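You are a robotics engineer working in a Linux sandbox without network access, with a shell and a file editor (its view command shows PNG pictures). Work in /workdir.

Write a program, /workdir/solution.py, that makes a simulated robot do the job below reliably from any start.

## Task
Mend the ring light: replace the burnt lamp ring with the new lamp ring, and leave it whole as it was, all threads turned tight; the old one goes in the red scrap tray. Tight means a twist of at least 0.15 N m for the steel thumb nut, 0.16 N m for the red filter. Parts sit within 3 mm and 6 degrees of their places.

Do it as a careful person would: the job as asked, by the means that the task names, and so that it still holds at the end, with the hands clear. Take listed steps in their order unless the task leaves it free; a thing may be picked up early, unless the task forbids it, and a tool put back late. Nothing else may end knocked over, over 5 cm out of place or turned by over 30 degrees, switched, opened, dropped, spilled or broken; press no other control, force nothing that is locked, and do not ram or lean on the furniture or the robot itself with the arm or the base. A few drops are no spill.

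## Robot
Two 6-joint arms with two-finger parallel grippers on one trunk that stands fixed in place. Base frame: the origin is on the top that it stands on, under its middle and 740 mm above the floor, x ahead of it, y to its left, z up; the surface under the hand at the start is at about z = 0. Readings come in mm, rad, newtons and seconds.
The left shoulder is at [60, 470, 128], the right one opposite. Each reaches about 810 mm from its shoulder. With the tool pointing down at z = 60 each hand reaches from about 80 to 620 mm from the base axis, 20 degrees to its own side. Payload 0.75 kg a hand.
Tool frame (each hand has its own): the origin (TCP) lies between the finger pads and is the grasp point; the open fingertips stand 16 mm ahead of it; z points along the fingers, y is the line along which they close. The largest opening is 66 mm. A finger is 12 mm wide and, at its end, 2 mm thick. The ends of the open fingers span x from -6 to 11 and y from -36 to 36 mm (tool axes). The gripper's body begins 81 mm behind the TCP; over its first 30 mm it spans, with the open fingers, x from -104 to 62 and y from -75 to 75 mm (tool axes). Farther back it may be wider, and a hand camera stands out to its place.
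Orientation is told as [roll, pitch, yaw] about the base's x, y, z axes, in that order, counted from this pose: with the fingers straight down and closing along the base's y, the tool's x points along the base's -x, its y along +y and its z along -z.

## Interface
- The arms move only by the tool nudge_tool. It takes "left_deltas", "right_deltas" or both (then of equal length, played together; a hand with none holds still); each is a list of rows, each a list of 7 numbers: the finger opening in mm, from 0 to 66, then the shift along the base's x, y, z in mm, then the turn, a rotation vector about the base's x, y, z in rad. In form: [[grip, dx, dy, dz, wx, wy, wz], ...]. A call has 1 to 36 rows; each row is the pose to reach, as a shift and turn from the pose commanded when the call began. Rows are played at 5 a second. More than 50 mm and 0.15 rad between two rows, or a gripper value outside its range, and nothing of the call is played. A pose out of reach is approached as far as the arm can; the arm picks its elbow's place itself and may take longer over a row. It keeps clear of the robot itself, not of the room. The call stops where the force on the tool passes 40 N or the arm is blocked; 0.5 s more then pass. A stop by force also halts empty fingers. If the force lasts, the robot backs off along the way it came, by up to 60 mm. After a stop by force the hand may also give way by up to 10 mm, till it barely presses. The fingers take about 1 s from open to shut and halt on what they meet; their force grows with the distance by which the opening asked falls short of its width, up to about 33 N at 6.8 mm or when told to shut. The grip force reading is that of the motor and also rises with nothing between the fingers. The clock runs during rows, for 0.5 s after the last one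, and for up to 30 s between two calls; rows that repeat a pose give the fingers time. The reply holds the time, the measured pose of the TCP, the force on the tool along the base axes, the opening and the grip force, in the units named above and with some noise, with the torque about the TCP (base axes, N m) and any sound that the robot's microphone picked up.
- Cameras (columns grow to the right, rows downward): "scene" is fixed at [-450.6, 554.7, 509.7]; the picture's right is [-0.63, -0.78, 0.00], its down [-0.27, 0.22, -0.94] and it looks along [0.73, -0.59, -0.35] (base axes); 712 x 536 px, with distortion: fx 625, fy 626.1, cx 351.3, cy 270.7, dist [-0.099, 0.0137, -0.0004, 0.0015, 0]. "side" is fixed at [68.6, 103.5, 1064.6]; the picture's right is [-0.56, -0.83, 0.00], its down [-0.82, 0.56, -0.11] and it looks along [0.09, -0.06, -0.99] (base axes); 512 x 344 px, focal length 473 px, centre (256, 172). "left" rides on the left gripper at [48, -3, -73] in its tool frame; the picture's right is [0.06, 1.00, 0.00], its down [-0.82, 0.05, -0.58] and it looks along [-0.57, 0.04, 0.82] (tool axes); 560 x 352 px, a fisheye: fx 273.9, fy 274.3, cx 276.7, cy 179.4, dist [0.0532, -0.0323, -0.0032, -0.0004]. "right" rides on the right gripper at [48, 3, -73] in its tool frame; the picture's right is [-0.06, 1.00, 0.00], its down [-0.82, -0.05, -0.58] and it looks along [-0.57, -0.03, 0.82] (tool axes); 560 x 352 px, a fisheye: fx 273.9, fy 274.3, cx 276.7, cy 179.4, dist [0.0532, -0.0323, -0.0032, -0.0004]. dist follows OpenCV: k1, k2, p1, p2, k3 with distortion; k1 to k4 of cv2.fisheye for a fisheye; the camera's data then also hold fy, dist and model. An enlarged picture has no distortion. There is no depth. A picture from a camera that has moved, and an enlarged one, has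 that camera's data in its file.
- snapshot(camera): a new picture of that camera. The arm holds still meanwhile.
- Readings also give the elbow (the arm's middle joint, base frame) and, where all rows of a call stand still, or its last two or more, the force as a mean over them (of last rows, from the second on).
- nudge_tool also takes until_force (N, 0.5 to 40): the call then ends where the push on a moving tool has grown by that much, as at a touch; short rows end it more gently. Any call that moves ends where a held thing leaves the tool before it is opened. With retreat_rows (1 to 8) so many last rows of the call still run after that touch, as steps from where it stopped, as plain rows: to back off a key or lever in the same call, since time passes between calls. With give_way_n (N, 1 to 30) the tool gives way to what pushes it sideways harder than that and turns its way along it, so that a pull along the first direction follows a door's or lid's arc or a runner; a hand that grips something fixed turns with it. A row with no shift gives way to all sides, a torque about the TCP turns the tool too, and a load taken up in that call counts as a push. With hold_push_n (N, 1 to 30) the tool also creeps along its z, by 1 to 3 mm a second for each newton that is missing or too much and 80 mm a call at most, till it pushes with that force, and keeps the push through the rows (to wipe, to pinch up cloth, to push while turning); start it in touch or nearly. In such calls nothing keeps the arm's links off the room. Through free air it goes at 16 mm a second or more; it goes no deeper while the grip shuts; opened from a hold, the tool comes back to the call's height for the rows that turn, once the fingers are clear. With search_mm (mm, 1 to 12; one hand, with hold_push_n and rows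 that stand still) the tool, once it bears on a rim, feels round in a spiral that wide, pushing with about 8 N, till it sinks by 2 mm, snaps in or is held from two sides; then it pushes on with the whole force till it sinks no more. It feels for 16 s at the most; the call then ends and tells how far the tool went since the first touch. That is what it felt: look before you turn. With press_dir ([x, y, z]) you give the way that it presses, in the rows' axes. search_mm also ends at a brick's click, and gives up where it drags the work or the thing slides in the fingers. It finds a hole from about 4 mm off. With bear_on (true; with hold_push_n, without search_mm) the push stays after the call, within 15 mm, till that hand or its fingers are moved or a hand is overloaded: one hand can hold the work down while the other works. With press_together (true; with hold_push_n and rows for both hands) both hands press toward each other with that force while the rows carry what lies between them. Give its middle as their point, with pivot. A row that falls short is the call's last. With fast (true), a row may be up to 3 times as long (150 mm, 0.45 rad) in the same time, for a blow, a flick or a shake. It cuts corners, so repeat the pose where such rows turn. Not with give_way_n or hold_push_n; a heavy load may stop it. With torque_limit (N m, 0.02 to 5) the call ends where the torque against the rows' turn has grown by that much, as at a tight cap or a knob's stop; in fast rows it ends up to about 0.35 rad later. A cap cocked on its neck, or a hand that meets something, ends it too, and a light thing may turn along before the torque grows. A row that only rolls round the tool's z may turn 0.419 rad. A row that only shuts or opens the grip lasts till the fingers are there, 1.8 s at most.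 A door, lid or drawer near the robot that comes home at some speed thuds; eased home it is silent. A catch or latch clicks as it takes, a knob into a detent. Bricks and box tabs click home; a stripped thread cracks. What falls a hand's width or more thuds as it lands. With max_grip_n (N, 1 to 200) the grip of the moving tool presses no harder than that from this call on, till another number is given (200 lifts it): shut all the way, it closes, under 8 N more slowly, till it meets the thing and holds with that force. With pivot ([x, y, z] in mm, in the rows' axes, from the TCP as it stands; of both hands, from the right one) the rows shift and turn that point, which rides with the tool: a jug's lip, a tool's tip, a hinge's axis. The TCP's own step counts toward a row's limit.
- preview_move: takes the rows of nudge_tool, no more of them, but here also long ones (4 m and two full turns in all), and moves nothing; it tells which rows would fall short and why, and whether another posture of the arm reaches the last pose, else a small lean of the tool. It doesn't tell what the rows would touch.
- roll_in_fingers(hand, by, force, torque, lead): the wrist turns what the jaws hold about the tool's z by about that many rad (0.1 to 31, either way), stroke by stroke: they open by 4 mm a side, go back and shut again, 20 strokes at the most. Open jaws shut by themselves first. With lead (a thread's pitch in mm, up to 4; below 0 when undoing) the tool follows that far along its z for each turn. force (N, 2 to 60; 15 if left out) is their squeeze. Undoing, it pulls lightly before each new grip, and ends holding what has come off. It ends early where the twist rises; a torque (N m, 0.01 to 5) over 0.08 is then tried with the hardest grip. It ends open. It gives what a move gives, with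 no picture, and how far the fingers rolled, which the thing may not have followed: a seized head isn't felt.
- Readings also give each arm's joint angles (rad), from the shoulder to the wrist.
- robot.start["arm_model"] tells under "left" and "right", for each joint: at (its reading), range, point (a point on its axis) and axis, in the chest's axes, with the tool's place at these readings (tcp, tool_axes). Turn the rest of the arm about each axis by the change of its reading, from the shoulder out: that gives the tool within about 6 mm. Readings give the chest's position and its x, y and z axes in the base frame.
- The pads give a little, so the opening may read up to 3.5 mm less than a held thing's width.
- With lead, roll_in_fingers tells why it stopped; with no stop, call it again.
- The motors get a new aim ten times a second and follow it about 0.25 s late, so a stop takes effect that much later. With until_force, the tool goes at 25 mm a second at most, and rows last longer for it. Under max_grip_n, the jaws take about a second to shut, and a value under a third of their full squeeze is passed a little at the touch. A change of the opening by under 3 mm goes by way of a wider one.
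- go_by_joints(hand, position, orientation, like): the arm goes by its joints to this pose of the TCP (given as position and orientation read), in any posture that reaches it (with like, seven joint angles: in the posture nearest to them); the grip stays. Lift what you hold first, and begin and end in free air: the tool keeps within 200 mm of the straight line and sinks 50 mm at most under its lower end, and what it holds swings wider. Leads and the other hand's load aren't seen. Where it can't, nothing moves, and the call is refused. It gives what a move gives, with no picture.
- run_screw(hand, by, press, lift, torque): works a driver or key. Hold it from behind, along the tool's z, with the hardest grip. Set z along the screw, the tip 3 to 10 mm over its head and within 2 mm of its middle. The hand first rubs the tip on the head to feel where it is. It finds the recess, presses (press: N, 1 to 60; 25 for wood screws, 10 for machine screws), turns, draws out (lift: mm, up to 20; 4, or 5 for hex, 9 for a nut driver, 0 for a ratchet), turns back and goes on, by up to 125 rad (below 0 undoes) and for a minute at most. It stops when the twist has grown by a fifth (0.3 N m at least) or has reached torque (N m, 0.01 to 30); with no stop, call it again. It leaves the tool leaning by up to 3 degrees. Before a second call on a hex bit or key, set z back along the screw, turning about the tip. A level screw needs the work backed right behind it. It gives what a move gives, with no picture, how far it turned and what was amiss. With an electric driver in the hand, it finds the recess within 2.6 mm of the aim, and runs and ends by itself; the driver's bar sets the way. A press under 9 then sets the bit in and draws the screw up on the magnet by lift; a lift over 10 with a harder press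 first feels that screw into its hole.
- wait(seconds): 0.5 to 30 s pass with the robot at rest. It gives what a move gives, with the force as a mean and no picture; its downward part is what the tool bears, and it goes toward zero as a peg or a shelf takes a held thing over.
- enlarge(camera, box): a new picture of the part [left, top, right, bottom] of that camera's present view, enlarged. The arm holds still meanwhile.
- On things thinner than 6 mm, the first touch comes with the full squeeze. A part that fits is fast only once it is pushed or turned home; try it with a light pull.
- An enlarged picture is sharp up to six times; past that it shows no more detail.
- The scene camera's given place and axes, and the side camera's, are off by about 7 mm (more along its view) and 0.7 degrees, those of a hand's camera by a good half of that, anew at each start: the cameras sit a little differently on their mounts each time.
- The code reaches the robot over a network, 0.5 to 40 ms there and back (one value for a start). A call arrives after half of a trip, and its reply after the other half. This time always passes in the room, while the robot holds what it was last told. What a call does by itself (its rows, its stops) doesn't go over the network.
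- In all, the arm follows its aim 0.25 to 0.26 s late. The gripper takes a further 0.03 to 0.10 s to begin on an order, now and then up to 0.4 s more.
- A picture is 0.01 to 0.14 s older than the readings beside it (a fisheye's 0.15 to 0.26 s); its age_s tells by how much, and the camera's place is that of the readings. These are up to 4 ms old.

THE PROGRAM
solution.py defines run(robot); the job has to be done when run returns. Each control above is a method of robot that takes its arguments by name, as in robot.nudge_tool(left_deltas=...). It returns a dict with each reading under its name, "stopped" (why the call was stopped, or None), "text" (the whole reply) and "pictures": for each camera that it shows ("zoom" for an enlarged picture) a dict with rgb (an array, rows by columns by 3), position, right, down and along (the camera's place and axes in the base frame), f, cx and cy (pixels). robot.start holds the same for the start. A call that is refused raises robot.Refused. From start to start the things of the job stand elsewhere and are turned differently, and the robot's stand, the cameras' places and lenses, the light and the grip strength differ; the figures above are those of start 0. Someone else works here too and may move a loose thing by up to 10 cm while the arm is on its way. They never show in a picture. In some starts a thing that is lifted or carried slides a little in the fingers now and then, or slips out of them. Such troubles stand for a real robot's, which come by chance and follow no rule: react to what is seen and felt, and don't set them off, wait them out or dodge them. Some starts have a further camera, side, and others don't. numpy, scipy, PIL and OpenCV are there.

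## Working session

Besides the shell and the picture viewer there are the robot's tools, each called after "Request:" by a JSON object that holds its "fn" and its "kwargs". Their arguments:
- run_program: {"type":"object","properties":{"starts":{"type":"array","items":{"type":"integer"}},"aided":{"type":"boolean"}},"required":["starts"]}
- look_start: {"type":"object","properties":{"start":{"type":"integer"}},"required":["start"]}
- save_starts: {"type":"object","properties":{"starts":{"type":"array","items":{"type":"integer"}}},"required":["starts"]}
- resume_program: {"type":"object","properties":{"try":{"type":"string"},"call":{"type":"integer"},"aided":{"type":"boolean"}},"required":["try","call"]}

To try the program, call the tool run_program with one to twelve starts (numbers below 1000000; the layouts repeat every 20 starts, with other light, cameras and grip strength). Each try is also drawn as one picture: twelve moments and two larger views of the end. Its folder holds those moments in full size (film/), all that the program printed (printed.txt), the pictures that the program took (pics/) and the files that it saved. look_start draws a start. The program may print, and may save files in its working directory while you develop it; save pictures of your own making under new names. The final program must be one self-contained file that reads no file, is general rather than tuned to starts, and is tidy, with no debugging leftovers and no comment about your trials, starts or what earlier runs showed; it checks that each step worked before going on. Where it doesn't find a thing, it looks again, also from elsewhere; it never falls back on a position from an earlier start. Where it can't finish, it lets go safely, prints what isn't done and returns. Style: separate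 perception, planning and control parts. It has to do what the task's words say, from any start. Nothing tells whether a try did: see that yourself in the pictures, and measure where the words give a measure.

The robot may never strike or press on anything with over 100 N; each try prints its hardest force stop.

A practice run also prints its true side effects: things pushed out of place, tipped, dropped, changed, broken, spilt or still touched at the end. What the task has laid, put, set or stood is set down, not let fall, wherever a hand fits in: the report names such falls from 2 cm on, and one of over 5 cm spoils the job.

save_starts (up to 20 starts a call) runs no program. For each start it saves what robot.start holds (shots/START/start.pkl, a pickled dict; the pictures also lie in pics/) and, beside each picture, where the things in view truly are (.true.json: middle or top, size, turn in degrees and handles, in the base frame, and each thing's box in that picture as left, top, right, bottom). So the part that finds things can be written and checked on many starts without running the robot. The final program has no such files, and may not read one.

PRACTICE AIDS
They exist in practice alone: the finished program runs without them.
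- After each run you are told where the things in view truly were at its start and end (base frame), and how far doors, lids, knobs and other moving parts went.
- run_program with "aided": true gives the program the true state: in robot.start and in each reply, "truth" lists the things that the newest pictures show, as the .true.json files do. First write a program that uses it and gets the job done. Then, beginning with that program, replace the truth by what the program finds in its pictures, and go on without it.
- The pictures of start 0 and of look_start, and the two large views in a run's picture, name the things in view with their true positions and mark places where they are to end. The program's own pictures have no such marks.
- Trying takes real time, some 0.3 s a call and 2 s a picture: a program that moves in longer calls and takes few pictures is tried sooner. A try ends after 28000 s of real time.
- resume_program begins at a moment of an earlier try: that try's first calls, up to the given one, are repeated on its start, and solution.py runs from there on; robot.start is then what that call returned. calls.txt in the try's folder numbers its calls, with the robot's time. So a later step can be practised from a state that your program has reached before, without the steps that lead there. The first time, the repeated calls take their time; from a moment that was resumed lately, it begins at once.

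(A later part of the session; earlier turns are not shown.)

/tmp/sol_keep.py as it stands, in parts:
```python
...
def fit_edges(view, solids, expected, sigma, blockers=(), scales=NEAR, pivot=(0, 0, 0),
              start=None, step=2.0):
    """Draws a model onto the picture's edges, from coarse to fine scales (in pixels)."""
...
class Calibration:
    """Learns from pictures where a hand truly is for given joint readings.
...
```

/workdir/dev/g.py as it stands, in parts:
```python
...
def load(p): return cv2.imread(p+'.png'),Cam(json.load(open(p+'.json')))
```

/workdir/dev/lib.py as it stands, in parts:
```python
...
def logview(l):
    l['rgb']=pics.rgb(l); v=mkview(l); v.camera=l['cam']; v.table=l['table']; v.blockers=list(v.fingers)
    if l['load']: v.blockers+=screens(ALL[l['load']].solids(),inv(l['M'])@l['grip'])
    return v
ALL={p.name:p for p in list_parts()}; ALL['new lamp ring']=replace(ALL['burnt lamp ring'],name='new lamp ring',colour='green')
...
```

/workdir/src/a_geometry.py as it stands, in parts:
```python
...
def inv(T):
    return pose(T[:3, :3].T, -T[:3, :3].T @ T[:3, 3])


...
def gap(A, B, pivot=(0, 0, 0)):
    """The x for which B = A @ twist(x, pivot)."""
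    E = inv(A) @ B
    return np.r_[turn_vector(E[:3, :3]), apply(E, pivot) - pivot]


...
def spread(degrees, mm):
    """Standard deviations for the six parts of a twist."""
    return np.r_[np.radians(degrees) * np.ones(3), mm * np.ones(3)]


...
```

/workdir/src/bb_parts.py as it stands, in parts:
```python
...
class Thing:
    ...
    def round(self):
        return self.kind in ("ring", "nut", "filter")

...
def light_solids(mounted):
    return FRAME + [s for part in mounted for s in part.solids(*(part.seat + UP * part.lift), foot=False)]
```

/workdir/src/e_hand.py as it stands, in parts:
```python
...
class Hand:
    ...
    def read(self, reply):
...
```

```bash
cd /workdir; cat src/a_geometry.py src/b_shapes.py
```

```text
"""Mend the ring light: take it apart, swap the lamp ring, and put it together again.

Lengths are in mm, angles in rad, poses are 4 x 4 matrices. The file has five parts: geometry,
the shapes of things, perception, planning, and control (one hand, then the job itself).
"""
import math
from contextlib import suppress
from dataclasses import dataclass, replace
from functools import lru_cache

import cv2
import numpy as np
from scipy import ndimage
from scipy.optimize import least_squares
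from scipy.spatial import ConvexHull
from scipy.spatial.transform import Rotation

# ======================================================================================
# Geometry
# ======================================================================================

DOWN = np.diag([-1.0, 1.0, -1.0])
UP = np.array([0.0, 0.0, 1.0])


class Trouble(Exception):
    """A step could not be done."""


def turn(vector):
    return cv2.Rodrigues(np.array(vector, float))[0]


def turn_vector(R):
    return Rotation.from_matrix(R).as_rotvec()


def pose(R=None, p=(0, 0, 0)):
    T = np.eye(4)
    T[:3, 3] = p
    if R is not None:
        T[:3, :3] = R
    return T


def shift(x, y, z):
    return pose(None, (x, y, z))


def standing(p, yaw=0.0):
    """The pose of a thing that stands upright at p."""
    return pose(turn([0, 0, yaw]), p)


def pointing_down(p, yaw):
    """The pose of a tool at p with its fingers straight down."""
    return pose(turn([0, 0, yaw]) @ DOWN, p)


def at_height(T, z):
    return shift(0, 0, z - T[2, 3]) @ T


def inv(T):
    return pose(T[:3, :3].T, -T[:3, :3].T @ T[:3, 3])


def apply(T, points):
    return np.asarray(points, float) @ T[:3, :3].T + T[:3, 3]


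def twist(x, pivot=(0, 0, 0)):
    """The pose that turns by x[:3] about a pivot and shifts by x[3:]."""
    R = turn(x[:3])
    return pose(R, pivot - R @ pivot + x[3:])


def gap(A, B, pivot=(0, 0, 0)):
    """The x for which B = A @ twist(x, pivot)."""
    E = inv(A) @ B
    return np.r_[turn_vector(E[:3, :3]), apply(E, pivot) - pivot]


def apart(A, B):
    """The distance between two poses, seen from above."""
    return np.linalg.norm((A - B)[:2, 3])


def spread(degrees, mm):
    """Standard deviations for the six parts of a twist."""
    return np.r_[np.radians(degrees) * np.ones(3), mm * np.ones(3)]


def wrap(angle, period=2 * math.pi):
    return (angle + period / 2) % period - period / 2


def yaw_of(T):
    """The turn about the vertical of an upright thing or of a tool that points down."""
    return math.atan2(-T[0, 1], T[1, 1])


def tilt_of(T):
    """The angle between the vertical and the z axis, whether that points up or down."""
    return math.acos(min(abs(T[2, 2]), 1))


def orthonormal(columns):
    u, _, vt = np.linalg.svd(np.array(columns, float).T)
    return u @ vt


def heading(angle):
    return np.array([math.cos(angle), math.sin(angle), 0.0])


class Kinematics:
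    """One arm's six joints, as the robot describes them."""

    JOINTS = [0, 1, 3, 4, 5, 6]

    def __init__(self, start, side):
        model = start["arm_model"][side]
        chest = pose(orthonormal(start["chest axes"]), start["chest position"])
        self.rest = np.array(model["at"])[self.JOINTS]
        self.limits = np.array(model["range"])[self.JOINTS]
        self.points = apply(chest, np.array(model["point"])[self.JOINTS])
        axes = np.array(model["axis"])[self.JOINTS] @ chest[:3, :3].T
        self.axes = axes / np.linalg.norm(axes, axis=1, keepdims=True)
        self.tool = chest @ pose(orthonormal(model["tool_axes"]), model["tcp"])
        self.shoulder, elbow, wrist = self.points[[1, 2, 4]]
        self.span = np.linalg.norm(elbow - self.shoulder) + np.linalg.norm(wrist - elbow)
        self.hand_length = np.linalg.norm(self.tool[:3, 3] - wrist)
        self.clockwise = np.eye(6)[5] * np.sign(self.axes[5] @ self.tool[:3, 2])

    def chain(self, q):
        T, axes, points = np.eye(4), [], []
        for axis, point, angle in zip(self.axes, self.points, q - self.rest):
            axes.append(T[:3, :3] @ axis)
            points.append(apply(T, point))
            R = turn(axis * angle)
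            T = T @ pose(R, point - R @ point)
        return T @ self.tool, np.array(axes), np.array(points)

    def forward(self, q):
        return self.chain(q)[0]

    def lever(self, q):
        """How far the wrist stands out from the shoulder, seen from above."""
        return np.linalg.norm((self.chain(q)[2][4] - self.shoulder)[:2])

    def inverse(self, T, q):
        """The joint angles near q that bring the tool to T, or as near to it as the arm gets."""
        q = np.array(q, float)
        for _ in range(25):
            F, axes, points = self.chain(q)
            J = np.r_[axes.T * 200, np.cross(axes, F[:3, 3] - points).T]
            error = np.r_[turn_vector(T[:3, :3] @ F[:3, :3].T) * 200, T[:3, 3] - F[:3, 3]]
            step = np.linalg.solve(J.T @ J + 4 * np.eye(6), J.T @ error)
            q += step * min(1, 0.3 / max(abs(step).max(), 1e-9))
            if abs(step).max() < 2e-5:
                break
        return q


# ======================================================================================
# Shapes
# ======================================================================================

def circle(centre, radius, count):
    """Points on a circle and the tangents there."""
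    a = np.arange(count) * 2 * math.pi / count
    return np.array(centre) + radius * np.c_[np.cos(a), np.sin(a)], np.c_[-np.sin(a), np.cos(a)]


def lifted(points, z):
    return np.c_[points, np.full(len(points), z)]


class Prism:
    """A convex solid with upright sides; bores are (x, y, radius). Its edges count by weight."""

    def __init__(self, outline, z0, z1, bores=(), weight=1.0, foot=True):
        self.outline = np.array(outline, float)
        self.z0, self.z1, self.bores, self.weight, self.foot = z0, z1, bores, weight, foot
        sides = np.roll(self.outline, -1, 0) - self.outline
        self.lengths = np.linalg.norm(sides, axis=1)
        self.tangents = sides / self.lengths[:, None]
        self.normals = np.c_[self.tangents[:, 1], -self.tangents[:, 0]]
        walls = np.c_[lifted(self.normals, 0), -(self.normals * self.outline).sum(1)]
        self.planes = np.r_[walls, [[0, 0, 1, -z1], [0, 0, -1, z0]]]

    def rim(self, step):
        counts = np.maximum(1, np.round(self.lengths / step)).astype(int)
        side = np.repeat(np.arange(len(counts)), counts)
        along = np.concatenate([(np.arange(n) + 0.5) / n for n in counts]) * self.lengths[side]
        return self.outline[side] + self.tangents[side] * along[:, None], self.tangents[side]

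    def flanks(self, eye):
        facing = ((eye[:2] - self.outline) * self.normals).sum(1) > 0
        return self.outline[facing != np.roll(facing, 1)]

    def edges(self, eye, step):
        """Points on the edges that face an eye, and the edges' directions there."""
        rim, tangents = self.rim(step)
        facing = ((eye[:2] - rim) * np.c_[tangents[:, 1], -tangents[:, 0]]).sum(1) > 0
        found = []
        for z, face_seen, wanted in ((self.z1, eye[2] > self.z1, True),
                                     (self.z0, eye[2] < self.z0, self.foot or eye[2] < self.z0)):
            seen = (facing | face_seen) & wanted
            found.append((lifted(rim[seen], z), lifted(tangents[seen], 0)))
            for x, y, radius in self.bores if face_seen else ():
                points, along = circle((x, y), radius, max(14, int(2 * math.pi * radius / step)))
                found.append((lifted(points, z), lifted(along, 0)))
        heights = np.arange(self.z0 + step / 2, self.z1 - step / 4, step)
        for corner in self.flanks(eye):
            found.append((np.c_[np.tile(corner, (len(heights), 1)), heights],
                          np.tile(UP, (len(heights), 1))))
        return tuple(np.concatenate(column) for column in zip(*found))


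class Round(Prism):
    """An upright cylinder."""

    def __init__(self, radius, z0, z1, at=(0, 0), bore=0, **options):
        self.centre, self.radius = np.array(at, float), radius
        bores = [(*at, bore)] if bore else ()
        super().__init__(circle(at, radius, 18)[0], z0, z1, bores, **options)

    def rim(self, step):
        return circle(self.centre, self.radius, max(10, int(2 * math.pi * self.radius / step)))

    def flanks(self, eye):
        towards = eye[:2] - self.centre
        distance = np.linalg.norm(towards)
        if distance <= self.radius:
            return []
        a = math.atan2(towards[1], towards[0]) + np.array([-1, 1]) * math.acos(self.radius / distance)
        return self.centre + self.radius * np.c_[np.cos(a), np.sin(a)]


class Wire:
    """Straight edges that hide nothing."""

    weight = 1.0
    planes = np.array([[0.0, 0.0, 0.0, 1.0]])

    def __init__(self, segments):
        self.segments = np.array(segments, float)

    def edges(self, eye, step):
        points, directions = [], []
        for a, b in self.segments:
            length = np.linalg.norm(b - a)
            along = np.linspace(0.1, 0.9, max(4, int(2 * length / step)))
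            points.append(a + (b - a) * along[:, None])
            directions.append(np.tile((b - a) / length, (len(along), 1)))
        return np.concatenate(points), np.concatenate(directions)


def block(half_x, half_y, z0, z1, **options):
    corners = [(half_x, -half_y), (half_x, half_y), (-half_x, half_y), (-half_x, -half_y)]
    return Prism(corners, z0, z1, **options)


def lozenge(z0, z1, **options):
    """The outline that the lamp clamp and the shelf under the rings share."""
    half = [(26, -14), (26, 14), (10, 52.9), (-10, 52.9)]
    return Prism(half + [(-x, -y) for x, y in half], z0, z1, **options)


# The gripper, in its tool frame.
TIP = 16.0              # the fingertips stand this far ahead of the TCP
WIDEST = 66.0


def finger_edges(width):
    """The edges of the two fingers that the hand's camera sees in outline."""
    edges = [[(8.5, -0.18, 16), (-1.4, -0.18, 16.1)],
             [(-1.6, -0.15, 15.7), (-14.5, 3.43, -19.6)],
             [(8.63, 1.9, 15.1), (15.8, 17.37, -20.4)]]
    return [Wire([[(x, side * (width / 2 + y), z) for x, y, z in edge]
                  for edge in edges for side in (1, -1)])]


def finger_hulls(width):
    """The bounding planes of each finger, a little generous."""
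    levels = ((17, (-3.5, 10.5), (-0.8, 3)), (-45, (-27, 25), (3, 30)), (-80, (-33, 37), (3, 30)))
    hulls = []
    for side in (1, -1):
        corners = [(x, side * (width / 2 + y), z) for z, xs, ys in levels for x in xs for y in ys]
        hulls.append(np.unique(ConvexHull(corners).equations.round(6), axis=0))
    return hulls
```

```bash
cd /workdir; cat src/c_vision.py src/d_find.py
```

```text
# ======================================================================================
# Perception
# ======================================================================================

class View:
    """A picture with its camera's data."""

    def __init__(self, picture):
        self.rgb = np.ascontiguousarray(picture["rgb"])
        self.focal = np.array([picture["f"], picture.get("fy", picture["f"])])
        self.centre = np.array([picture["cx"], picture["cy"]])
        self.model, self.dist = picture.get("model"), picture.get("dist")
        axes = orthonormal([picture["right"], picture["down"], picture["along"]])
        self.camera = pose(axes, picture["position"])
        self.tone = cv2.GaussianBlur(16 * np.sqrt(self.rgb.astype(np.float32) + 8), (0, 0), 0.8)
        self.smooth = cv2.GaussianBlur(self.rgb.astype(np.float32), (0, 0), 1.2)
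        self.blockers, self.table = [], None

    def project(self, Q):
        """The pixels of points given in the camera's frame."""
        if self.model == "fisheye":
            r = np.maximum(np.hypot(Q[:, 0], Q[:, 1]), 1e-9)
            a = np.minimum(np.arctan2(r, Q[:, 2]), 1.3)
            bent = a * (1 + sum(k * a ** (2 * i + 2) for i, k in enumerate(self.dist)))
            return Q[:, :2] * (bent / r)[:, None] * self.focal + self.centre
        flat = Q[:, :2] / np.maximum(Q[:, 2:], 1)
        if self.model is not None:
            r2 = np.minimum((flat ** 2).sum(1, keepdims=True), 1.5)
            flat = flat * (1 + self.dist[0] * r2 + self.dist[1] * r2 ** 2)
        return flat * self.focal + self.centre

    def shows(self, Q, border=4):
        """Which of these points (camera frame) fall within the picture."""
        u = self.project(Q)
        size = np.array(self.rgb.shape[1::-1])
        ahead = Q[:, 2] > np.maximum(5, 0.56 * np.linalg.norm(Q, axis=1))
        return ahead & (u > border).all(1) & (u < size - 1 - border).all(1)

    def sees(self, Q):
        """Which of these points (camera frame) are shown, and not hidden by the hand or its load."""
        return unhidden(Q, self.shows(Q), self.blockers)

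    def edge_peaks(self, pixels, normals, reach):
        """Where, and how strongly, the picture changes along a normal through each pixel."""
        offsets = np.arange(-reach - 2.0, reach + 2.5)
        tangents = np.c_[-normals[:, 1], normals[:, 0]]
        profile = 0
        for beside in (-2, 0, 2):
            at = (pixels + beside * tangents)[:, None] + offsets[:, None] * normals[:, None]
            profile = profile + cv2.remap(self.tone, at.astype(np.float32), None, cv2.INTER_LINEAR,
                                          borderMode=cv2.BORDER_REPLICATE) / 3
        slope = np.linalg.norm(profile[:, 2:] - profile[:, :-2], axis=2) / 2
        before, here, after = slope[:, :-2], slope[:, 1:-1], slope[:, 2:]
        peak = (here > before) & (here >= after)
        fraction = 0.5 * (before - after) / np.minimum(before - 2 * here + after, -1e-6)
        return offsets[2:-2] + np.where(peak, fraction, 0), np.where(peak, here, 0)


def hidden(points, eye, planes):
    """Which points a convex solid hides from an eye."""
    a = points @ planes[:, :3].T + planes[:, 3]
    b = planes[:, :3] @ eye + planes[:, 3]
    with np.errstate(divide="ignore", invalid="ignore"):
        crossing = a / (a - b)
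    enter = np.where(a > b, crossing, -np.inf).max(1)
    leave = np.where(a < b, crossing, np.inf).min(1)
    return (np.maximum(enter, 0.004) < np.minimum(leave, 1)) & ~((a > 0) & (b > 0)).any(1)


def unhidden(Q, seen, blockers):
    """Which of the seen points (camera frame) no blocker hides."""
    seen = seen.copy()
    for planes in blockers:
        rest = np.flatnonzero(seen)
        seen[rest[hidden(Q[rest], np.zeros(3), planes)]] = False
    return seen


def screens(solids, T):
    """The solids of a thing at T (camera frame), as planes that may hide other things."""
    return [solid.planes @ inv(T) for solid in solids]


def visible_edges(view, solids, T, blockers, step):
    """Edge points of a thing at T (camera frame) that the view shows, with directions and weights."""
    eye = inv(T)[:3, 3]
    found = [(i, *solid.edges(eye, step)) for i, solid in enumerate(solids) if solid.weight]
    owner = np.concatenate([np.full(len(points), i) for i, points, _ in found])
    P, D = (np.concatenate([entry[k] for entry in found]) for k in (1, 2))
    Q = apply(T, P)
    seen = view.shows(Q)
    for i, solid in enumerate(solids):
        others = np.flatnonzero(seen & (owner != i))
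        seen[others[hidden(P[others], eye, solid.planes)]] = False
    seen = unhidden(Q, seen, blockers)
    return P[seen], D[seen], np.array([solid.weight for solid in solids])[owner[seen]]


@dataclass
class Fit:
    """A thing's pose in a camera's frame, the share of its edges found, and the pose's weight."""

    T: np.ndarray
    score: float = 0.0
    information: np.ndarray = None

    def whitener(self, floor):
        covariance = np.linalg.inv(self.information) + np.diag(floor ** 2)
        return np.linalg.cholesky(np.linalg.inv(covariance)).T


FINE = (3, 2, 1.3, 1)
NEAR = (10, 7, 5) + FINE
FAR = (25, 16) + NEAR


def fit_edges(view, solids, expected, sigma, blockers=(), scales=NEAR, pivot=(0, 0, 0),
              start=None, step=2.0):
    """Draws a model onto the picture's edges, from coarse to fine scales (in pixels)."""
    T = expected if start is None else start
    pivot, prior = np.array(pivot, float), np.diag(1 / sigma ** 2)
    for scale in scales:
        P, D, weights = visible_edges(view, solids, T, blockers, step)
        if len(P) < 12:
            return Fit(T)
        Q = apply(T, P)
        pixels = view.project(Q)
        along = view.project(Q + 0.2 * D @ T[:3, :3].T) - pixels
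        length = np.maximum(np.linalg.norm(along, axis=1), 1e-9)
        normals = np.c_[along[:, 1], -along[:, 0]] / length[:, None]
        weights = weights * np.minimum(1, length / 0.2 * Q[:, 2] / view.focal[0])
        offsets, slope = view.edge_peaks(pixels, normals, int(2.5 * scale + 1))
        rank = slope / np.maximum(slope.max(1, keepdims=True), 1e-6)
        strength = slope ** 2 / (slope ** 2 + 25) * np.sqrt(np.minimum(1, rank + 0.05))
        for _ in range(4):
            Q = apply(T, P)
            misses = offsets - ((view.project(Q) - pixels) * normals).sum(1, keepdims=True)
            likely = strength * np.exp(-0.5 * (misses / scale) ** 2)
            total = likely.sum(1)
            residual = (likely * misses).sum(1) / np.maximum(total, 1e-9)
            w = weights * total / (total + 0.15) / (4 * scale ** 2)
            n = normals * view.focal
            pull = np.c_[n, -(n * Q[:, :2]).sum(1) / Q[:, 2]] / Q[:, 2:] @ T[:3, :3]
            J = np.c_[np.cross(P - pivot, pull), pull]
            H = (J.T * w) @ J + prior
            x = np.linalg.solve(H, J.T @ (w * residual) - prior @ gap(expected, T, pivot))
            T = T @ twist(x, pivot)
    return Fit(T, float(likely.max(1) @ weights / weights.sum()), H)


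def search_edges(view, solids, expected, sigma, blockers=(), pivot=(0, 0, 0), tries=8, step=2.0):
    """The best of several fits, begun from poses scattered about the expected one."""
    pivot, dice = np.array(pivot, float), np.random.default_rng(0)
    fits = []
    for k in range(tries):
        start = expected @ twist(dice.normal(size=6) * sigma * 0.7 * (k > 1), pivot)
        scales = (FAR if k % 2 else NEAR)[:-2]
        fits.append(fit_edges(view, solids, expected, sigma, blockers, scales, pivot, start, 1.5 * step))
    best = max(fits, key=lambda fit: fit.score - 0.004 * np.sum((gap(expected, fit.T, pivot) / sigma) ** 2))
    return fit_edges(view, solids, expected, sigma, blockers, FINE[1:], pivot, best.T, step)


class Calibration:
    """Learns from pictures where a hand truly is for given joint readings.

    Its unknowns are the joints' zero errors, the camera's seat on the hand and a shift of the
    whole arm. What they leave unexplained in the last picture is kept as a local correction.
    """

    PRIOR = np.r_[np.full(6, 0.04), spread(0.4, 4), 20, 20, 5]
    PIVOT = np.array([0.0, 0.0, 100.0])

    def __init__(self, arm, mount):
        self.arm, self.nominal_mount = arm, mount
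        self.x = np.zeros(15)
        self.fingers, self.sightings, self.local = None, [], np.eye(4)

    @property
    def mount(self):
        return self.nominal_mount @ twist(self.x[6:12])

    def modelled(self, q, x=None):
        x = self.x if x is None else x
        return shift(*x[12:]) @ self.arm.forward(q + x[:6])

    def tool(self, q):
        return self.local @ self.modelled(q)

    def joints(self, T, near):
        goal = shift(*-self.x[12:]) @ inv(self.local) @ T
        return self.arm.inverse(goal, near + self.x[:6]) - self.x[:6]

    def add_fingers(self, fit):
        self.fingers = fit.T, fit.whitener(spread(0.6, 0.1))
        self.solve()

    def add_sighting(self, q, fit, place):
        """Takes in that a thing whose place is known was seen at joint angles q."""
        if len(self.sightings) < 14 and all(abs(q - old[0]).max() > 0.1 for old in self.sightings):
            self.sightings.append((q, fit.T, fit.whitener(spread(0.2, 0.8)), place))
            self.solve()
        self.local = place @ inv(fit.T) @ inv(self.modelled(q) @ self.mount)

    def solve(self):
        def residuals(x):
            mount = self.nominal_mount @ twist(x[6:12])
            rows = [x / self.PRIOR]
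            if self.fingers:
                rows.append(self.fingers[1] @ gap(self.fingers[0], inv(mount)))
            for q, seen, whitener, place in self.sightings:
                rows.append(whitener @ gap(seen, inv(self.modelled(q, x) @ mount) @ place, self.PIVOT))
            return np.concatenate(rows)

        self.x = least_squares(residuals, self.x, x_scale=self.PRIOR, loss="soft_l1", f_scale=2.5,
                               max_nfev=12).x


# Hue (degrees), saturation, and brightness against the table's, once the colour cast is taken out.
TABLE_COLOUR = np.array([170.0, 155.0, 128.0])
COLOURS = {"red": ((-25, 14), (0.1, 1), (0.25, 9)),
           "brown": ((5, 34), (0.33, 0.85), (0.08, 0.75)),
           "gold": ((32, 60), (0.52, 1), (0.5, 9)),
           "green": ((85, 175), (0.25, 1), (0.15, 9)),
           "blue": ((195, 255), (0.22, 1), (0.2, 9)),
           "white": ((-180, 360), (0, 0.15), (0.75, 9)),
           "black": ((-180, 360), (0, 0.4), (0, 0.85)),
           "steel": ((-180, 360), (0, 0.33), (0, 9))}


def table_colour(view):
    """The table's colour in a picture that shows little else below the camera."""
    height, width = view.rgb.shape[:2]
    return np.median(view.rgb[:height // 3, width // 5:-width // 5].reshape(-1, 3), axis=0)


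def colours_at(view, Q):
    """The colours of points (camera frame), as shares of the table's colour."""
    columns, rows = np.round(view.project(Q)).astype(int).T
    return view.smooth[rows, columns] / view.table


def colour_share(view, Q, colour, blockers=()):
    """The share of those points (camera frame) in view that have this colour."""
    Q = Q[unhidden(Q, view.sees(Q), blockers)]
    if len(Q) < 8:
        return 0.0
    rgb = np.float32(colours_at(view, Q) * TABLE_COLOUR / TABLE_COLOUR[0])
    hsv = cv2.cvtColor(rgb[None], cv2.COLOR_RGB2HSV)[0]
    hsv[:, 0] -= 360 * (hsv[:, 0] > 300)
    low, high = np.array(COLOURS[colour]).T
    return float(((hsv >= low) & (hsv <= high)).all(1).mean())


def looks_bare(view, Q):
    """Which of these points (camera frame) have the colour of the table, lit or in shadow."""
    shade = np.log(colours_at(view, Q) + 0.01)
    level = shade.mean(1)
    return (abs(shade - level[:, None]).max(1) < 0.055) & (level > -0.75) & (level < 0.4)


def face_points(thing):
    """Points spread over a thing's top face."""
    if thing.kind == "tray":
        return lifted(circle((0, 0), 25, 40)[0], TRAY_FLOOR)
    radii = np.interp([0.25, 0.5, 0.75], [0, 1], [thing.bore, thing.width / 2])
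    return lifted(np.concatenate([circle((0, 0), radius, 30)[0] for radius in radii]), thing.height)


class Overhead:
    """The edges in a view, redrawn from straight above and true to scale at one height."""

    def __init__(self, view, height):
        eye = view.camera[:3, 3]
        self.cell = max(0.7, (eye[2] - height) / view.focal[0])
        count = int(0.7 * (eye[2] - height) / self.cell)
        self.corner = eye[:2] - 2 * count * self.cell
        coarse = self.corner + (np.indices((count, count)).reshape(2, -1).T * 4 + 1.5) * self.cell
        Q = apply(inv(view.camera), lifted(coarse, height))
        size = (4 * count, 4 * count)
        pixels = cv2.resize(np.float32(view.project(Q)).reshape(count, count, 2), size)
        seen = cv2.resize(np.float32(view.sees(Q)).reshape(count, count), size) > 0.99
        picture = cv2.remap(view.tone, pixels, None, cv2.INTER_LINEAR, borderMode=cv2.BORDER_REPLICATE)
        gx, gy = (cv2.Sobel(picture, -1, *order, scale=1 / 8) for order in ((0, 1), (1, 0)))
        doubled = np.dstack([(gx * gx - gy * gy).sum(2), 2 * (gx * gy).sum(2)])
        energy = (gx * gx + gy * gy).sum(2)
        self.edges = cv2.GaussianBlur(doubled * (seen / (energy + 12))[..., None], (0, 0), 0.8)

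    def match(self, points, directions):
        """For each cell, how well an outline that is centred there agrees with the edges."""
        cells = np.round(points / self.cell).astype(int)
        half = abs(cells).max()
        angle = 2 * np.arctan2(directions[:, 0], -directions[:, 1])
        score = 0
        for channel, wave in enumerate((np.cos(angle), np.sin(angle))):
            kernel = np.zeros((2 * half + 1, 2 * half + 1), np.float32)
            np.add.at(kernel, tuple((cells + half).T), wave / len(wave))
            score = score + cv2.filter2D(self.edges[..., channel], -1, kernel, borderType=cv2.BORDER_CONSTANT)
        return score


def propose(view, thing, level, count=8):
    """Poses at which the outline of a thing that stands at this level might lie."""
    overhead = Overhead(view, level + thing.height)
    found = [solid.edges(UP * 1e5, 2 * overhead.cell) for solid in thing.solids()]
    points, directions = (np.concatenate(column) for column in zip(*found))
    on_top = points[:, 2] > thing.height - 0.01
    yaws = [0.0] if thing.round else np.arange(0, math.pi, math.pi / 36)
    scores = np.array([overhead.match(*(a[on_top] @ turn(UP * yaw).T[:, :2] for a in (points, directions)))
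                       for yaw in yaws])
    best = scores.max(0)
    peaks = np.argwhere((best > 0.15) & (best == ndimage.maximum_filter(best, int(12 / overhead.cell))))
    peaks = sorted(map(tuple, peaks), key=lambda peak: -best[peak])[:count]
    return [standing((*(overhead.corner + np.array(peak) * overhead.cell), level),
                     yaws[scores[:, peak[0], peak[1]].argmax()]) for peak in peaks]


def find_loose(view, thing, level=0.0, wanted=lambda p: True):
    """The pose of a thing that lies flat at this level and at a wanted place, or None.

    Where it was last seen is tried too, and is preferred.
    """
    guesses = [(guess, 0.0) for guess in propose(view, thing, level)]
    guesses += [] if thing.place is None else [(at_height(thing.place, level), 0.1)]
    sigma = np.r_[0.012, 0.012, 0.01 if thing.round else 0.1, 4, 4, 1.5]
    best, best_score = None, 0.0
    for guess, bonus in guesses:
        expected = inv(view.camera) @ guess
        face = apply(expected, face_points(thing))
        if not wanted(guess[:3, 3]) or colour_share(view, face, thing.colour) < 0.3:
            continue
        fit = fit_edges(view, thing.solids(), expected, sigma, view.blockers, NEAR[2:],
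                        (0, 0, thing.height), step=1.2)
        if fit.score > max(best_score - bonus, 0.42):
            found = view.camera @ fit.T
            best, best_score = standing((*found[:2, 3], level), yaw_of(found)), fit.score
    return best


def find_held(view, part, expected):
    """The fit of a part between the fingers (camera frame), or None. A slight tilt counts as none."""
    def fit_with(tilt, scales):
        sigma = np.r_[np.radians([tilt, 0.3, 0.5 if part.round else 1.5]), 1.5, 3, 3]
        return fit_edges(view, part.solids(), expected, sigma, view.fingers, scales,
                         (0, 0, part.height / 2), step=1.0)

    level, free = fit_with(0.2, NEAR), fit_with(8, FAR)
    fit = free if free.score > level.score + 0.03 else level
    return fit if fit.score > 0.4 else None


def find_on_light(view, part, light, others, lifts):
    """How far above its seat a part sits on the light (camera frame), or None if it is not there."""
    seat, blockers = light @ shift(*part.seat), view.blockers + screens(light_solids(others), light)
    sigma = np.r_[0.008, 0.008, 0.004, 0.4, 0.4, 3]
    fits = [fit_edges(view, part.solids(foot=False), seat @ shift(0, 0, lift), sigma, blockers, NEAR[2:],
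                      (0, 0, part.height), step=1.0) for lift in lifts]
    for fit in sorted(fits, key=lambda fit: -fit.score):
        lift = apply(inv(seat) @ fit.T, UP * part.height)[2] - part.height
        colour = colour_share(view, apply(fit.T, face_points(part)), part.colour, blockers)
        if fit.score > 0.42 and colour > 0.2 and lift > -2.5:
            return max(lift, 0.0)
    return None


def find_light(view, parts):
    """The fit of the whole light under the red filter, or None if the view doesn't show it."""
    cap, solids = parts[-1], light_solids(parts)
    top = np.add(cap.seat, UP * cap.height)
    for guess in propose(view, cap, cap.seat[2], count=20):
        if colour_share(view, apply(inv(view.camera) @ guess, face_points(cap)), cap.colour) < 0.4:
            continue
        guesses = [inv(view.camera) @ guess @ standing(np.negative(cap.seat), yaw)
                   for yaw in np.arange(-0.5, 0.5, 1 / 8) * math.pi]
        fits = [fit_edges(view, solids, T, spread(5, 12), view.blockers, NEAR[:-2], top, step=4) for T in guesses]
        fit = search_edges(view, solids, max(fits, key=lambda f: f.score).T, spread(3, 5), view.blockers, top)
        if fit.score > 0.5 and tilt_of(view.camera @ fit.T) < 0.2:
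            return fit
    return None
```

```bash
cd /workdir; cat src/dd_plan.py; cat dev/dbg.py dev/full.py dev/sum.py
```

```text
# ======================================================================================
# Planning
# ======================================================================================

TRAVEL = 170.0      # at this height of the TCP, a held part clears the light
HOVER = 62.0        # from this height of the TCP, a thing on the table is looked at
GAP = 14.0          # the open fingers are this much wider than a part
LEANS = (0.0, 0.26, 0.4, 0.52)


class Table:
    """What is known of the table top: where it is bare, and how high things stand on it."""

    CELL = 3.0
    CORNER = np.array([-180.0, -630.0])
    SHAPE = (300, 420)
    # What is not known is taken to rise from where the bare table ends, like a card that leans back.
    SLOPES = np.array([1.5, 6.0])

    def __init__(self):
        self.bare = np.zeros(self.SHAPE, bool)
        self.points = lifted(self.CORNER + np.indices(self.SHAPE).reshape(2, -1).T * self.CELL, 0)

    def update(self, view, light):
        """Takes in a view. Only a steep look, past the light, can show that a place is taken."""
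        eye, bare = view.camera[:3, 3], self.bare.reshape(-1)
        slant = np.linalg.norm(self.points - eye * [1, 1, 0], axis=1) / eye[2]
        cells = np.flatnonzero(slant < 1.4)
        Q = apply(inv(view.camera), self.points[cells])
        seen = view.sees(Q)
        cells, Q = cells[seen], Q[seen]
        free = looks_bare(view, Q)
        steep = unhidden(Q, slant[cells] < 0.6, screens([block(35, 65, 0, 140)], inv(view.camera) @ light))
        bare[cells[free | steep]] = free[free | steep]

    def open_ground(self):
        """The bare cells, without specks, and without small patches such as those on a print."""
        bare = ~ndimage.binary_opening(~self.bare, np.ones((3, 3)), border_value=1)
        patches = ndimage.label(ndimage.binary_opening(bare, np.ones((6, 6))))[0]
        return (patches > 0) & (np.bincount(patches.ravel())[patches] >= 600)

    def lies_open(self, p, width):
        """Whether bare table has been seen round a place, as it is not round a printed picture."""
        cells = np.round((circle(p[:2], 0.7 * width + 22, 40)[0] - self.CORNER) / self.CELL).astype(int)
        inside = ((cells >= 0) & (cells < self.SHAPE)).all(1)
        return self.open_ground()[tuple(cells[inside].T)].sum() >= 12

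    def covered(self, solid, T, margin):
        """The cells under a solid that stands at T."""
        near = np.flatnonzero(abs(self.points - T[:3, 3]).max(1) < 110)
        walls = solid.planes[:-2]
        inside = (apply(inv(T), self.points[near])[:, :2] @ walls[:, :2].T + walls[:, 3] < margin).all(1)
        return np.unravel_index(near[inside], self.SHAPE)

    def heights(self, standing_solids, hollows, absent):
        """The height of each cell. Both arguments list (solid, pose); a hollow is cut down to its top."""
        known = np.zeros(self.SHAPE)
        for thing in absent:
            self.bare[self.covered(thing.solids()[0], thing.place, 14)] = True
        for solid, T in standing_solids:
            if isinstance(solid, Prism):
                self.bare[self.covered(solid, T, 14)] = True
                cells = self.covered(solid, T, 1)
                known[cells] = np.maximum(known[cells], T[2, 3] + solid.z1)
        for solid, T in hollows:
            known[self.covered(solid, T, -1)] = solid.z1
        unknown = ndimage.distance_transform_edt(~self.open_ground(), self.CELL * self.SLOPES)
        return np.maximum(known, unknown)


class Room:
    """The free space above the table at one moment."""

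    LAYER = 4.0

    def __init__(self, heights):
        self.heights = heights
        self.distances = np.array([cv2.distanceTransform(np.uint8(heights <= z), cv2.DIST_L2, 5)
                                   for z in np.arange(0, 220, self.LAYER)])

    def distance(self, points):
        """How far each point is, sideways, from anything that stands nearly as high or higher."""
        cells = np.round((points[..., :2] - Table.CORNER) / Table.CELL).astype(int)
        cells = np.clip(cells, 0, np.array(Table.SHAPE) - 1)
        layers = np.clip((points[..., 2] - 2) // self.LAYER, 0, len(self.distances) - 1).astype(int)
        return (self.distances[layers, cells[..., 0], cells[..., 1]] - 0.5) * Table.CELL

    def clearance(self, T, opening):
        """The free space round a gripper at T, and so on its way straight up from there."""
        return self.distance(apply(T, gripper_points(opening))).min()


@dataclass
class Grasp:
    """A thing's pose on the table, and its pose in the frame of the tool that holds it there."""

    place: np.ndarray
    grip: np.ndarray

    @property
    def tool(self):
        return self.place @ inv(self.grip)


def plan_grasp(hand, room, thing, place, liked_yaw, grips=None, margin=2):
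    """How to hold a thing at a place: with room round the tool, upright, and near a liked yaw."""
    if hand.spare_reach(place[:3, 3] + UP * HOVER) < 8:
        return None
    if thing.round:
        yaws = liked_yaw + np.radians(np.arange(-90, 270, 10))
    else:
        yaws = yaw_of(place) + np.array([0, math.pi])
    options = []
    for grip in grips or [thing.grasp(lean=lean) for lean in LEANS]:
        for yaw in yaws:
            grasp = Grasp(standing(place[:3, 3], yaw), grip)
            clearance = room.clearance(grasp.tool, min(WIDEST, thing.width + GAP))
            merit = min(clearance, 25) + 1.5 * min(clearance, 10)
            merit -= 2 * abs(wrap(yaw_of(grasp.tool) - liked_yaw))
            if clearance > margin:
                options.append((merit - 16 * (tilt_of(grip) > 0.15) - 8 * tilt_of(grip), grasp))
    for _, grasp in sorted(options, key=lambda option: -option[0]):
        height = TRAVEL if tilt_of(grasp.grip) > 0.15 else HOVER
        if hand.attains(grasp.tool) and hand.attains(at_height(grasp.tool, height)):
            return grasp
    return None


def plan_parking(hands, others, room, part, light, liked_yaw, avoid=()):
    """A free place near the light at which all these hands can hold a part.

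    Places that the other hands reach too are kept for passing things on.
    """
    points = lifted(np.mgrid[60:480:10, -420:421:10].reshape(2, -1).T, 0)
    free = room.distance(points) - (55 if part.kind == "clamp" else part.width / 2 + 15)
    spare = np.min([hand.spare_reach(points + UP * HOVER) for hand in hands], axis=0)
    inward = np.min([np.linalg.norm((points - hand.shoulder)[:, :2], axis=1) for hand in hands], axis=0)
    away = np.linalg.norm(points - light[:3, 3], axis=1)
    allowed = (free > 6) & (spare > 12) & (inward > 210) & (away > 115)
    for p in avoid:
        allowed &= np.linalg.norm(points - p, axis=1) > 60
    cost = abs(away - 160) + 6 * np.maximum(0, 25 - free) + 3 * np.maximum(0, 70 - spare)
    cost += np.maximum(0, 300 - inward)
    for hand in others:
        cost += 90 * (hand.spare_reach(points + UP * HOVER) > -20)
    holds = [(hand, part.grasp()) for hand in hands] + [(hand, hand.grip) for hand in hands if hand.load]
    for margin in (16, 9):
        for i in [i for i in np.argsort(cost) if allowed[i]][:300:2]:
            place = standing(points[i], liked_yaw + math.pi / 2)
            if all(plan_grasp(hand, room, part, place, liked_yaw, [grip], margin) for hand, grip in holds):
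                return place
    raise Trouble(f"there is no free place for the {part.name}")


def plan_route(hand, goal):
    """Poses that lead up to the travel height, across, and down to a goal, all within reach.

    A leaning tool backs away from what it leans from before it turns.
    """
    def rise(T):
        back = shift(*T[:2, 2] * -120 * (tilt_of(T) > 0.15), 0)
        return [at_height(T, max(T[2, 3], min(TRAVEL, hand.ceiling(T)))),
                hand.drawn_in(back @ at_height(T, max(T[2, 3], TRAVEL)))]

    if apart(goal, hand.tool) < 12 and np.linalg.norm(hand.miss(goal)[1]) < 0.2:
        return [goal]
    return rise(hand.tool) + rise(goal)[::-1] + [goal]


def survey_poses(hand):
    """Poses from which a hand's camera overlooks its side of the table."""
    side = np.sign(hand.shoulder[1])
    views = ((200, 110, 290, -35), (290, 210, 320, 0), (100, 220, 320, 0), (270, 20, 290, 0),
             (190, 60, 290, -150), (20, 200, 300, -120), (330, 420, 300, 0))
    return [pointing_down((x, side * y, z), side * math.radians(yaw)) for x, y, z, yaw in views]


def sighting_poses(hand, target, heights):
    """Poses from which a hand's camera sees a target from three sides."""
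    towards = target - hand.shoulder
    yaws = math.atan2(towards[1], towards[0]) + np.array([0, -0.8, 0.8])
    return [hand.drawn_in(at_height(pointing_down(target - 45 * heading(yaw), yaw), z), 25)
            for yaw, z in zip(yaws, heights)]




# ---------------- debugging hooks (development only)
import os, pickle, traceback, functools, time
np.set_printoptions(precision=1,suppress=True,linewidth=190)
TXT=open('log.txt','w'); LAST={'t':0}; LOG=[]; DEPTH=[0]; CALLS=[0]
def say(*a): print('%4d %4.0f'%(CALLS[0],LAST['t']),' '*DEPTH[0],*a,file=TXT,flush=True)
def truth(name): return [(t.get('centre'),t['yaw'],t.get('tilt')) for t in LAST.get('truth',[]) if t['name']==name]
def tname(p): return 'steel thumb nut' if p.kind=='nut' else {'new lamp ring':'lamp ring'}.get(p.name,p.name)
class Spy:
    def __init__(s,r): s.r=r; s.start=r.start; s.Refused=r.Refused; LAST.update(r.start)
    def __getattr__(s,n):
        def f(**k):
            r=getattr(s.r,n)(**k); CALLS[0]+=1; LAST.update(r)
            if r.get('stopped'): say('STOPPED',r['stopped'][:90],r['left_contact_force'],r['right_contact_force'],r['left_position'],r['right_position'])
            for l in r['text'].split('\n'):
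                if l and not l.startswith(('t:','left_','right_','chest','stopped','stops so far')) and n not in('enlarge','snapshot') and 'joints allow' not in l: say('TEXT',l[:260])
            return r
        return f
def brief(a):
    if isinstance(a,Grasp): return brief(a.tool)+'/lean %.2f'%tilt_of(a.grip)
    if isinstance(a,set): a=list(a)
    if isinstance(a,Thing): return a.name
    if isinstance(a,Hand): return a.side
    if isinstance(a,np.ndarray) and a.shape==(4,4): return '%s/%.0f'%(a[:3,3],np.degrees(yaw_of(a)))
    if isinstance(a,Fit): return 'fit%.2f'%a.score
    if isinstance(a,(list,tuple)): return '['+' '.join(map(brief,a))+']'
    if isinstance(a,View): return 'view'
    if isinstance(a,float): return '%.2f'%a
    return str(a)
def trace(cls,name,after=None,head=True):
    f=getattr(cls,name)
    def g(self,*a,**k):
        if head: say('>',name,*map(brief,a)); DEPTH[0]+=1
        try: r=f(self,*a,**k)
        except Trouble as e:
            if head: DEPTH[0]-=1
            if not getattr(e,'told',0): say('!',name,e); e.told=1
            raise
        if head: DEPTH[0]-=1
        if after: after(self,r,*a,**k)
        return r
    setattr(cls,name,g)
def state(h): return '%s yaw %.0f w %.1f F %s tw %.2f'%(h.position,np.degrees(yaw_of(h.tool)),h.width,h.force,h.twist_felt())
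for n in 'survey seek_light calibrate search pick_up fetch park scrap approach unscrew take_off set_on screw_down put_on clear_hands locate verify inspect find_on_light turn_over clear_away'.split():
    if hasattr(Job,n): trace(Job,n)
def _pic(h,v,close=True):
    v.n=CALLS[0]; LOG.append(dict(n=v.n,side=h.side,f=v.focal,c=v.centre,model=v.model,dist=v.dist,cam=v.camera,M=h.calibration.mount,width=h.width,table=v.table,load=h.load and h.load.name,grip=h.grip,truth=LAST.get('truth'),light=JOB[0].bench.light,mounted=[p.name for p in JOB[0].bench.mounted]))
    LAST['cam']=v.camera; LAST['view']=v
trace(Hand,'picture',_pic,False)
_add=Calibration.add_sighting
def _a(c,q,fit,place):
    g=gap(inv(c.tool(q)@c.mount)@place,fit.T,c.PIVOT); _add(c,q,fit,place); LOG[-1]['T']=fit.T; say('sight %.2f'%fit.score,g*[57,57,57,1,1,1])
Calibration.add_sighting=_a
trace(Job,'check_grip',lambda j,r,h,v:say('grip',gap(h.load.grasp(),h.grip,(0,0,h.load.hold))*[57,57,57,1,1,1],'w',h.width,'at',(h.tool@h.grip)[:3,3],truth(tname(h.load)) or ''),False)
trace(Job,'find',lambda j,r,v,t:say('find',t.name,brief(r),truth(tname(t)) or ''),False)
trace(Job,'travel',lambda j,r,h,g,*a:say('travel',h.side,brief(g),h.miss(g)[0],'lean %.2f'%tilt_of(g) if tilt_of(g)>.1 else ''),False)
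trace(Job,'lower_to',lambda j,r,h,g:say('lower_to',brief(g),r),False)
trace(Hand,'settle',lambda h,r,g,w=.6,**k:w<1.3 and say('settle',w,r,h.miss(g)[0]),False)
TW=[]; DRV=[]
_play=Hand.play
def _p(h,steps):
    m0=h.motors.copy(); sag=h.sag-2*h.LOADING*(h.arm.lever(steps[-1][0])-200); _play(h,steps); DRV.append((CALLS[0],h.side,m0,np.array([s[0] for s in steps[-3:]]),len(steps),sag,h.motors.copy(),bool(h.load),h.force.copy()))
Hand.play=_p
def padx(h):
    b=JOB[0].bench; p=min(b.parts[5:],key=lambda p:apart(h.tool,b.seat(p))); return (inv(h.tool)@b.seat(p))[0,3]
def onl(p): return [(t[0][2],t[1],t[2]) for t in truth(tname(p)) if t[0][2]>60 and (p.kind!='nut' or (t[0][1]>min(u[0][1] for u in truth('lamp clamp') or [t]))==(p.seat[1]>0))] or ''
_fol=find_on_light
def find_on_light(v,p,*a):
    r=_fol(v,p,*a); say('lift',p.name,brief(r),onl(p),' '.join(TW)); TW.clear(); LOG[-1]['part']=(p.name,p.lift,r); return r
trace(Job,'tighten',lambda j,r,h,p,y:(say('tighten',r,' '.join(TW),onl(p)),TW.clear()),False)
trace(Hand,'roll',lambda h,r,a,o,**k:o==0 and (TW.append('%.2f/%.0f'%(h.twist_felt(),padx(h))) if 0<a<.31 else say('roll %.2f'%a,state(h))),False)
trace(Job,'wind_back',lambda j,r,h,p,a:(say('back %.1f'%apart(h.tool,j.bench.seat(p)),'count %.2f'%p.lift,' '.join(TW)),TW.clear()),False)
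trace(Hand,'jaws',lambda h,r,o:TW and TW.append('open/%.0f'%padx(h)),False)
trace(Hand,'touch_down',lambda h,r,g:say('touch',r,'%.1f'%-h.miss(g)[0][2],h.force),False)
trace(Hand,'pulls_free',lambda h,r,z:(r or h.force[2]>-11) and say('pull',r,'%.1f'%(h.position[2]-z),h.force),False)
trace(Hand,'move',lambda h,r,*g,**k:k.get('learn',1) or say('push',h.miss(g[-1])[0],state(h)),False)
class _P(pickle.Pickler):
    def persistent_id(s,o):
        if isinstance(o,Spy): return 'robot'
        if isinstance(o,type) and o.__module__==__name__: return o.__name__
def checkpoint(j):
    _P(open('ck_%d.pkl'%CALLS[0],'wb')).dump(j)
def restore(path,robot):
    class U(pickle.Unpickler):
        def persistent_load(s,n): return robot if n=='robot' else globals()[n]
    j=U(open(path,'rb')).load(); JOB[0]=j; CALLS[0]=int(path.split('_')[-1][:-4]); return j
def _ck(name):
    f=getattr(Job,name)
    def g(s,*a): checkpoint(s); return f(s,*a)
    setattr(Job,name,g)
for n in('dismantle','discard','put_on','locate'):
    if hasattr(Job,n): _ck(n)
JOB=[None]; _init=Job.__init__
def _i(s,r): JOB[0]=s; _init(s,r)
Job.__init__=_i
_run=run
def debug(main,robot):
    t=time.process_time()
    try: main(Spy(robot))
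    except Exception as e: say(repr(e) if isinstance(e,Trouble) else traceback.format_exc()[-1500:]); print('CRASH',repr(e))
    finally:
        say('cpu',time.process_time()-t); pickle.dump(LOG,open('log.pkl','wb')); pickle.dump(DRV,open('drv.pkl','wb'))
        try:
            H=JOB[0].bench.room().heights; cv2.imwrite('map.png',cv2.resize(np.uint8(np.clip((H>0)*60+H*1.3,0,255))[::-1,::-1],None,fx=2,fy=2))
        except Exception as e: say(e)
def run(robot): debug(_run,robot)
import sys,re
for f in sys.argv[1:]:
    L=open(f+'/log.txt').read().split('\n')
    print(f,[l.split()[0]+':'+' '.join(l.split()[2:])[:70] for l in L if re.search(r' ! |STOPPED|TEXT|Traceback|Error',l) and 'commanded pose' not in l or 'STOPPED' in l][:14])
```

```bash
cd /workdir; cat dev/lib.py; echo ------; cat dev/t38.py; echo ------; ls runs | tail -30; cat dev/full.py
```

```text
import pickle,sys,os
os.chdir('/workdir')
for f in sorted(os.listdir('src')):
    if f.endswith('.py'): exec(open('src/'+f).read())
np.set_printoptions(precision=2,suppress=True,linewidth=170)
def mkview(l):
    v=View(dict(rgb=l['rgb'],f=l['f'][0],fy=l['f'][1],cx=l['c'][0],cy=l['c'][1],right=[1,0,0],down=[0,1,0],along=[0,0,1],position=[0,0,0],model=l.get('model'),dist=l.get('dist')))
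    v.fingers=[p@l['M'] for p in finger_hulls(l['width'])]; return v
def draw(view,solids,T,blockers=(),im=None,col=(0,255,0),k=1):
    if im is None: im=cv2.resize(view.rgb[...,::-1],None,fx=k,fy=k)
    P=visible_edges(view,solids,T,blockers,1.5)[0]
    for u in view.project(apply(T,P)): cv2.circle(im,tuple(np.round((u+.5)*k-.5).astype(int)),0 if k==1 else 1,col,-1)
    return im
def grid(ims,cols,path='v/a.png',k=1):
    h=max(i.shape[0] for i in ims); w=max(i.shape[1] for i in ims); R=-(-len(ims)//cols); o=np.zeros((R*h,cols*w,3),np.uint8)
    for n,i in enumerate(ims): o[n//cols*h:n//cols*h+i.shape[0],n%cols*w:n%cols*w+i.shape[1]]=i
    cv2.imwrite(path,cv2.resize(o,None,fx=k,fy=k,interpolation=cv2.INTER_AREA))
sys.path.insert(0,'/workdir/dev'); import pics
def logview(l):
    l['rgb']=pics.rgb(l); v=mkview(l); v.camera=l['cam']; v.table=l['table']; v.blockers=list(v.fingers)
    if l['load']: v.blockers+=screens(ALL[l['load']].solids(),inv(l['M'])@l['grip'])
    return v
ALL={p.name:p for p in list_parts()}; ALL['new lamp ring']=replace(ALL['burnt lamp ring'],name='new lamp ring',colour='green')
def restore(path):
    class U(pickle.Unpickler):
        def persistent_load(s,n): return None if n=='robot' else globals()[n]
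    return U(open(path,'rb')).load()
def lastck(run):
    import glob; return restore(max(glob.glob(f'runs/{run}/ck_*.pkl'),key=lambda f:int(f.split('_')[-1][:-4])))
def mapim(room): H=room.heights; return cv2.resize(np.uint8(np.clip((H>0)*60+H*1.3,0,255))[::-1,::-1],None,fx=2,fy=2)[...,None].repeat(3,2)
------
exec(open('/workdir/dev/lib.py').read())
from collections import defaultdict
def tname(p): return 'steel thumb nut' if p.kind=='nut' else {'new lamp ring':'lamp ring'}.get(p.name,p.name)
R=defaultdict(list)
def nut(k,dz=0): return [Round(11.5*k,5.2,15,weight=0.5),Round(10.9*k,15,15.8,(0,0),4*k,foot=False)]
for run in sys.argv[1:]:
  L=pics.load(run)
  if not L[0]['truth']: continue
  c=[t['centre'] for l in L[:12] for t in l['truth'] if t['name']=='red filter'][0]; n=defaultdict(int)
  for l in L:
    if 'T' not in l or not l['load'] or l['model'] or 'new lamp ring' not in l['mounted']: continue
    p=ALL[l['load']]; n[p]+=1
    if n[p]>2: continue
    tr=[t['centre'] for t in l['truth'] if t['name']==tname(p) and t['centre'][2]>127]
    if not tr: continue
    v=logview(l); tr=max(tr,key=lambda t:t[2]); true=np.array(tr,float)-[c[0],c[1],0]
    exp=inv(l['cam'])@l['light']; row=[]
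    solids=light_solids([ALL[n] for n in l['mounted']])
    if 'lamp clamp' in l['mounted']: solids[len(FRAME)+4].weight=.15
    g=fit_edges(v,solids,exp,spread(.5,3),v.blockers,pivot=Calibration.PIVOT)
    tool=(inv(g.T)@inv(l['M']))[:3,:3]
    for k in ((1,1.012,1.024) if p.kind=='nut' else (1,)):
        q=replace(p)
        if p.kind=='nut': q.solids=lambda k=k: nut(k)
        f=find_held(v,q,inv(l['M'])@l['grip'])
        if f: e=apply(inv(g.T)@f.T,UP*p.height/2)-true; R[p.name,k].append(np.r_[tool.T@e,e,f.score])
pickle.dump(dict(R),open('/tmp/r_%s.pkl'%sys.argv[1],'wb'))
------
021_start61
021_start62
021_start63
021_start68
022_start50
022_start55
022_start56
022_start62
022_start68
022_start70
023_start50
023_start62
023_start71
023_start72
023_start73
023_start74
023_start75
023_start77
023_start78
023_start79
024_start46
024_start60
024_start62
024_start77
024_start80
024_start81
024_start82
024_start83
024_start84
024_start85
def run(robot): debug(_run,robot)
```

```bash
cd /workdir; cat > dev/t39.py <<'E'
exec(open('/workdir/dev/lib.py').read())
for run in sys.argv[1:]:
  L=pics.load(run); out=[]
  for l in L:
    if 'T' not in l or 'lamp clamp' not in l['mounted']: continue
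    v=logview(l); exp=inv(l['cam'])@l['light'] if l['light'] is not None else l['T']
    row=[]
    for w in (1,.15):
        solids=light_solids([ALL[n] for n in l['mounted']])
        k=[i for i,s in enumerate(solids) if len(s.bores)==3][0]; solids[k].weight=w
        g=fit_edges(v,solids,l['T'],spread(.5,3),v.blockers,pivot=Calibration.PIVOT); row.append(g)
    out.append((l['n'],row[0].score,row[1].score,np.linalg.norm(gap(row[0].T,row[1].T,(0,0,125))[3:5])))
  o=np.array(out); early=o[:,0]<o[-1,0]/2
  for m in (early,~early): print(run,m.sum(),'score',o[m,1].min().round(2),o[m,1].mean().round(2),'->',o[m,2].min().round(2),o[m,2].mean().round(2),'shift',o[m,3].mean().round(2),o[m,3].max().round(2))
E
python3 dev/t39.py 024_start80 024_start81 024_start82 024_start84 024_start85 024_start60
```

```text
024_start80 18 score 0.61 0.7 -> 0.6 0.69 shift 0.07 0.2
024_start80 15 score 0.57 0.64 -> 0.58 0.63 shift 0.31 0.83
024_start81 18 score 0.64 0.75 -> 0.63 0.73 shift 0.09 0.34
024_start81 16 score 0.61 0.71 -> 0.63 0.71 shift 0.34 0.76
024_start82 18 score 0.64 0.73 -> 0.62 0.72 shift 0.07 0.12
024_start82 19 score 0.62 0.69 -> 0.56 0.69 shift 0.36 0.73
024_start84 18 score 0.64 0.73 -> 0.63 0.72 shift 0.09 0.51
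024_start84 16 score 0.59 0.65 -> 0.59 0.65 shift 0.38 0.71
024_start85 18 score 0.67 0.73 -> 0.65 0.72 shift 0.07 0.23
024_start85 15 score 0.62 0.68 -> 0.61 0.66 shift 0.39 0.77
024_start60 18 score 0.67 0.75 -> 0.66 0.74 shift 0.07 0.2
024_start60 19 score 0.63 0.69 -> 0.61 0.68 shift 0.32 0.61
```

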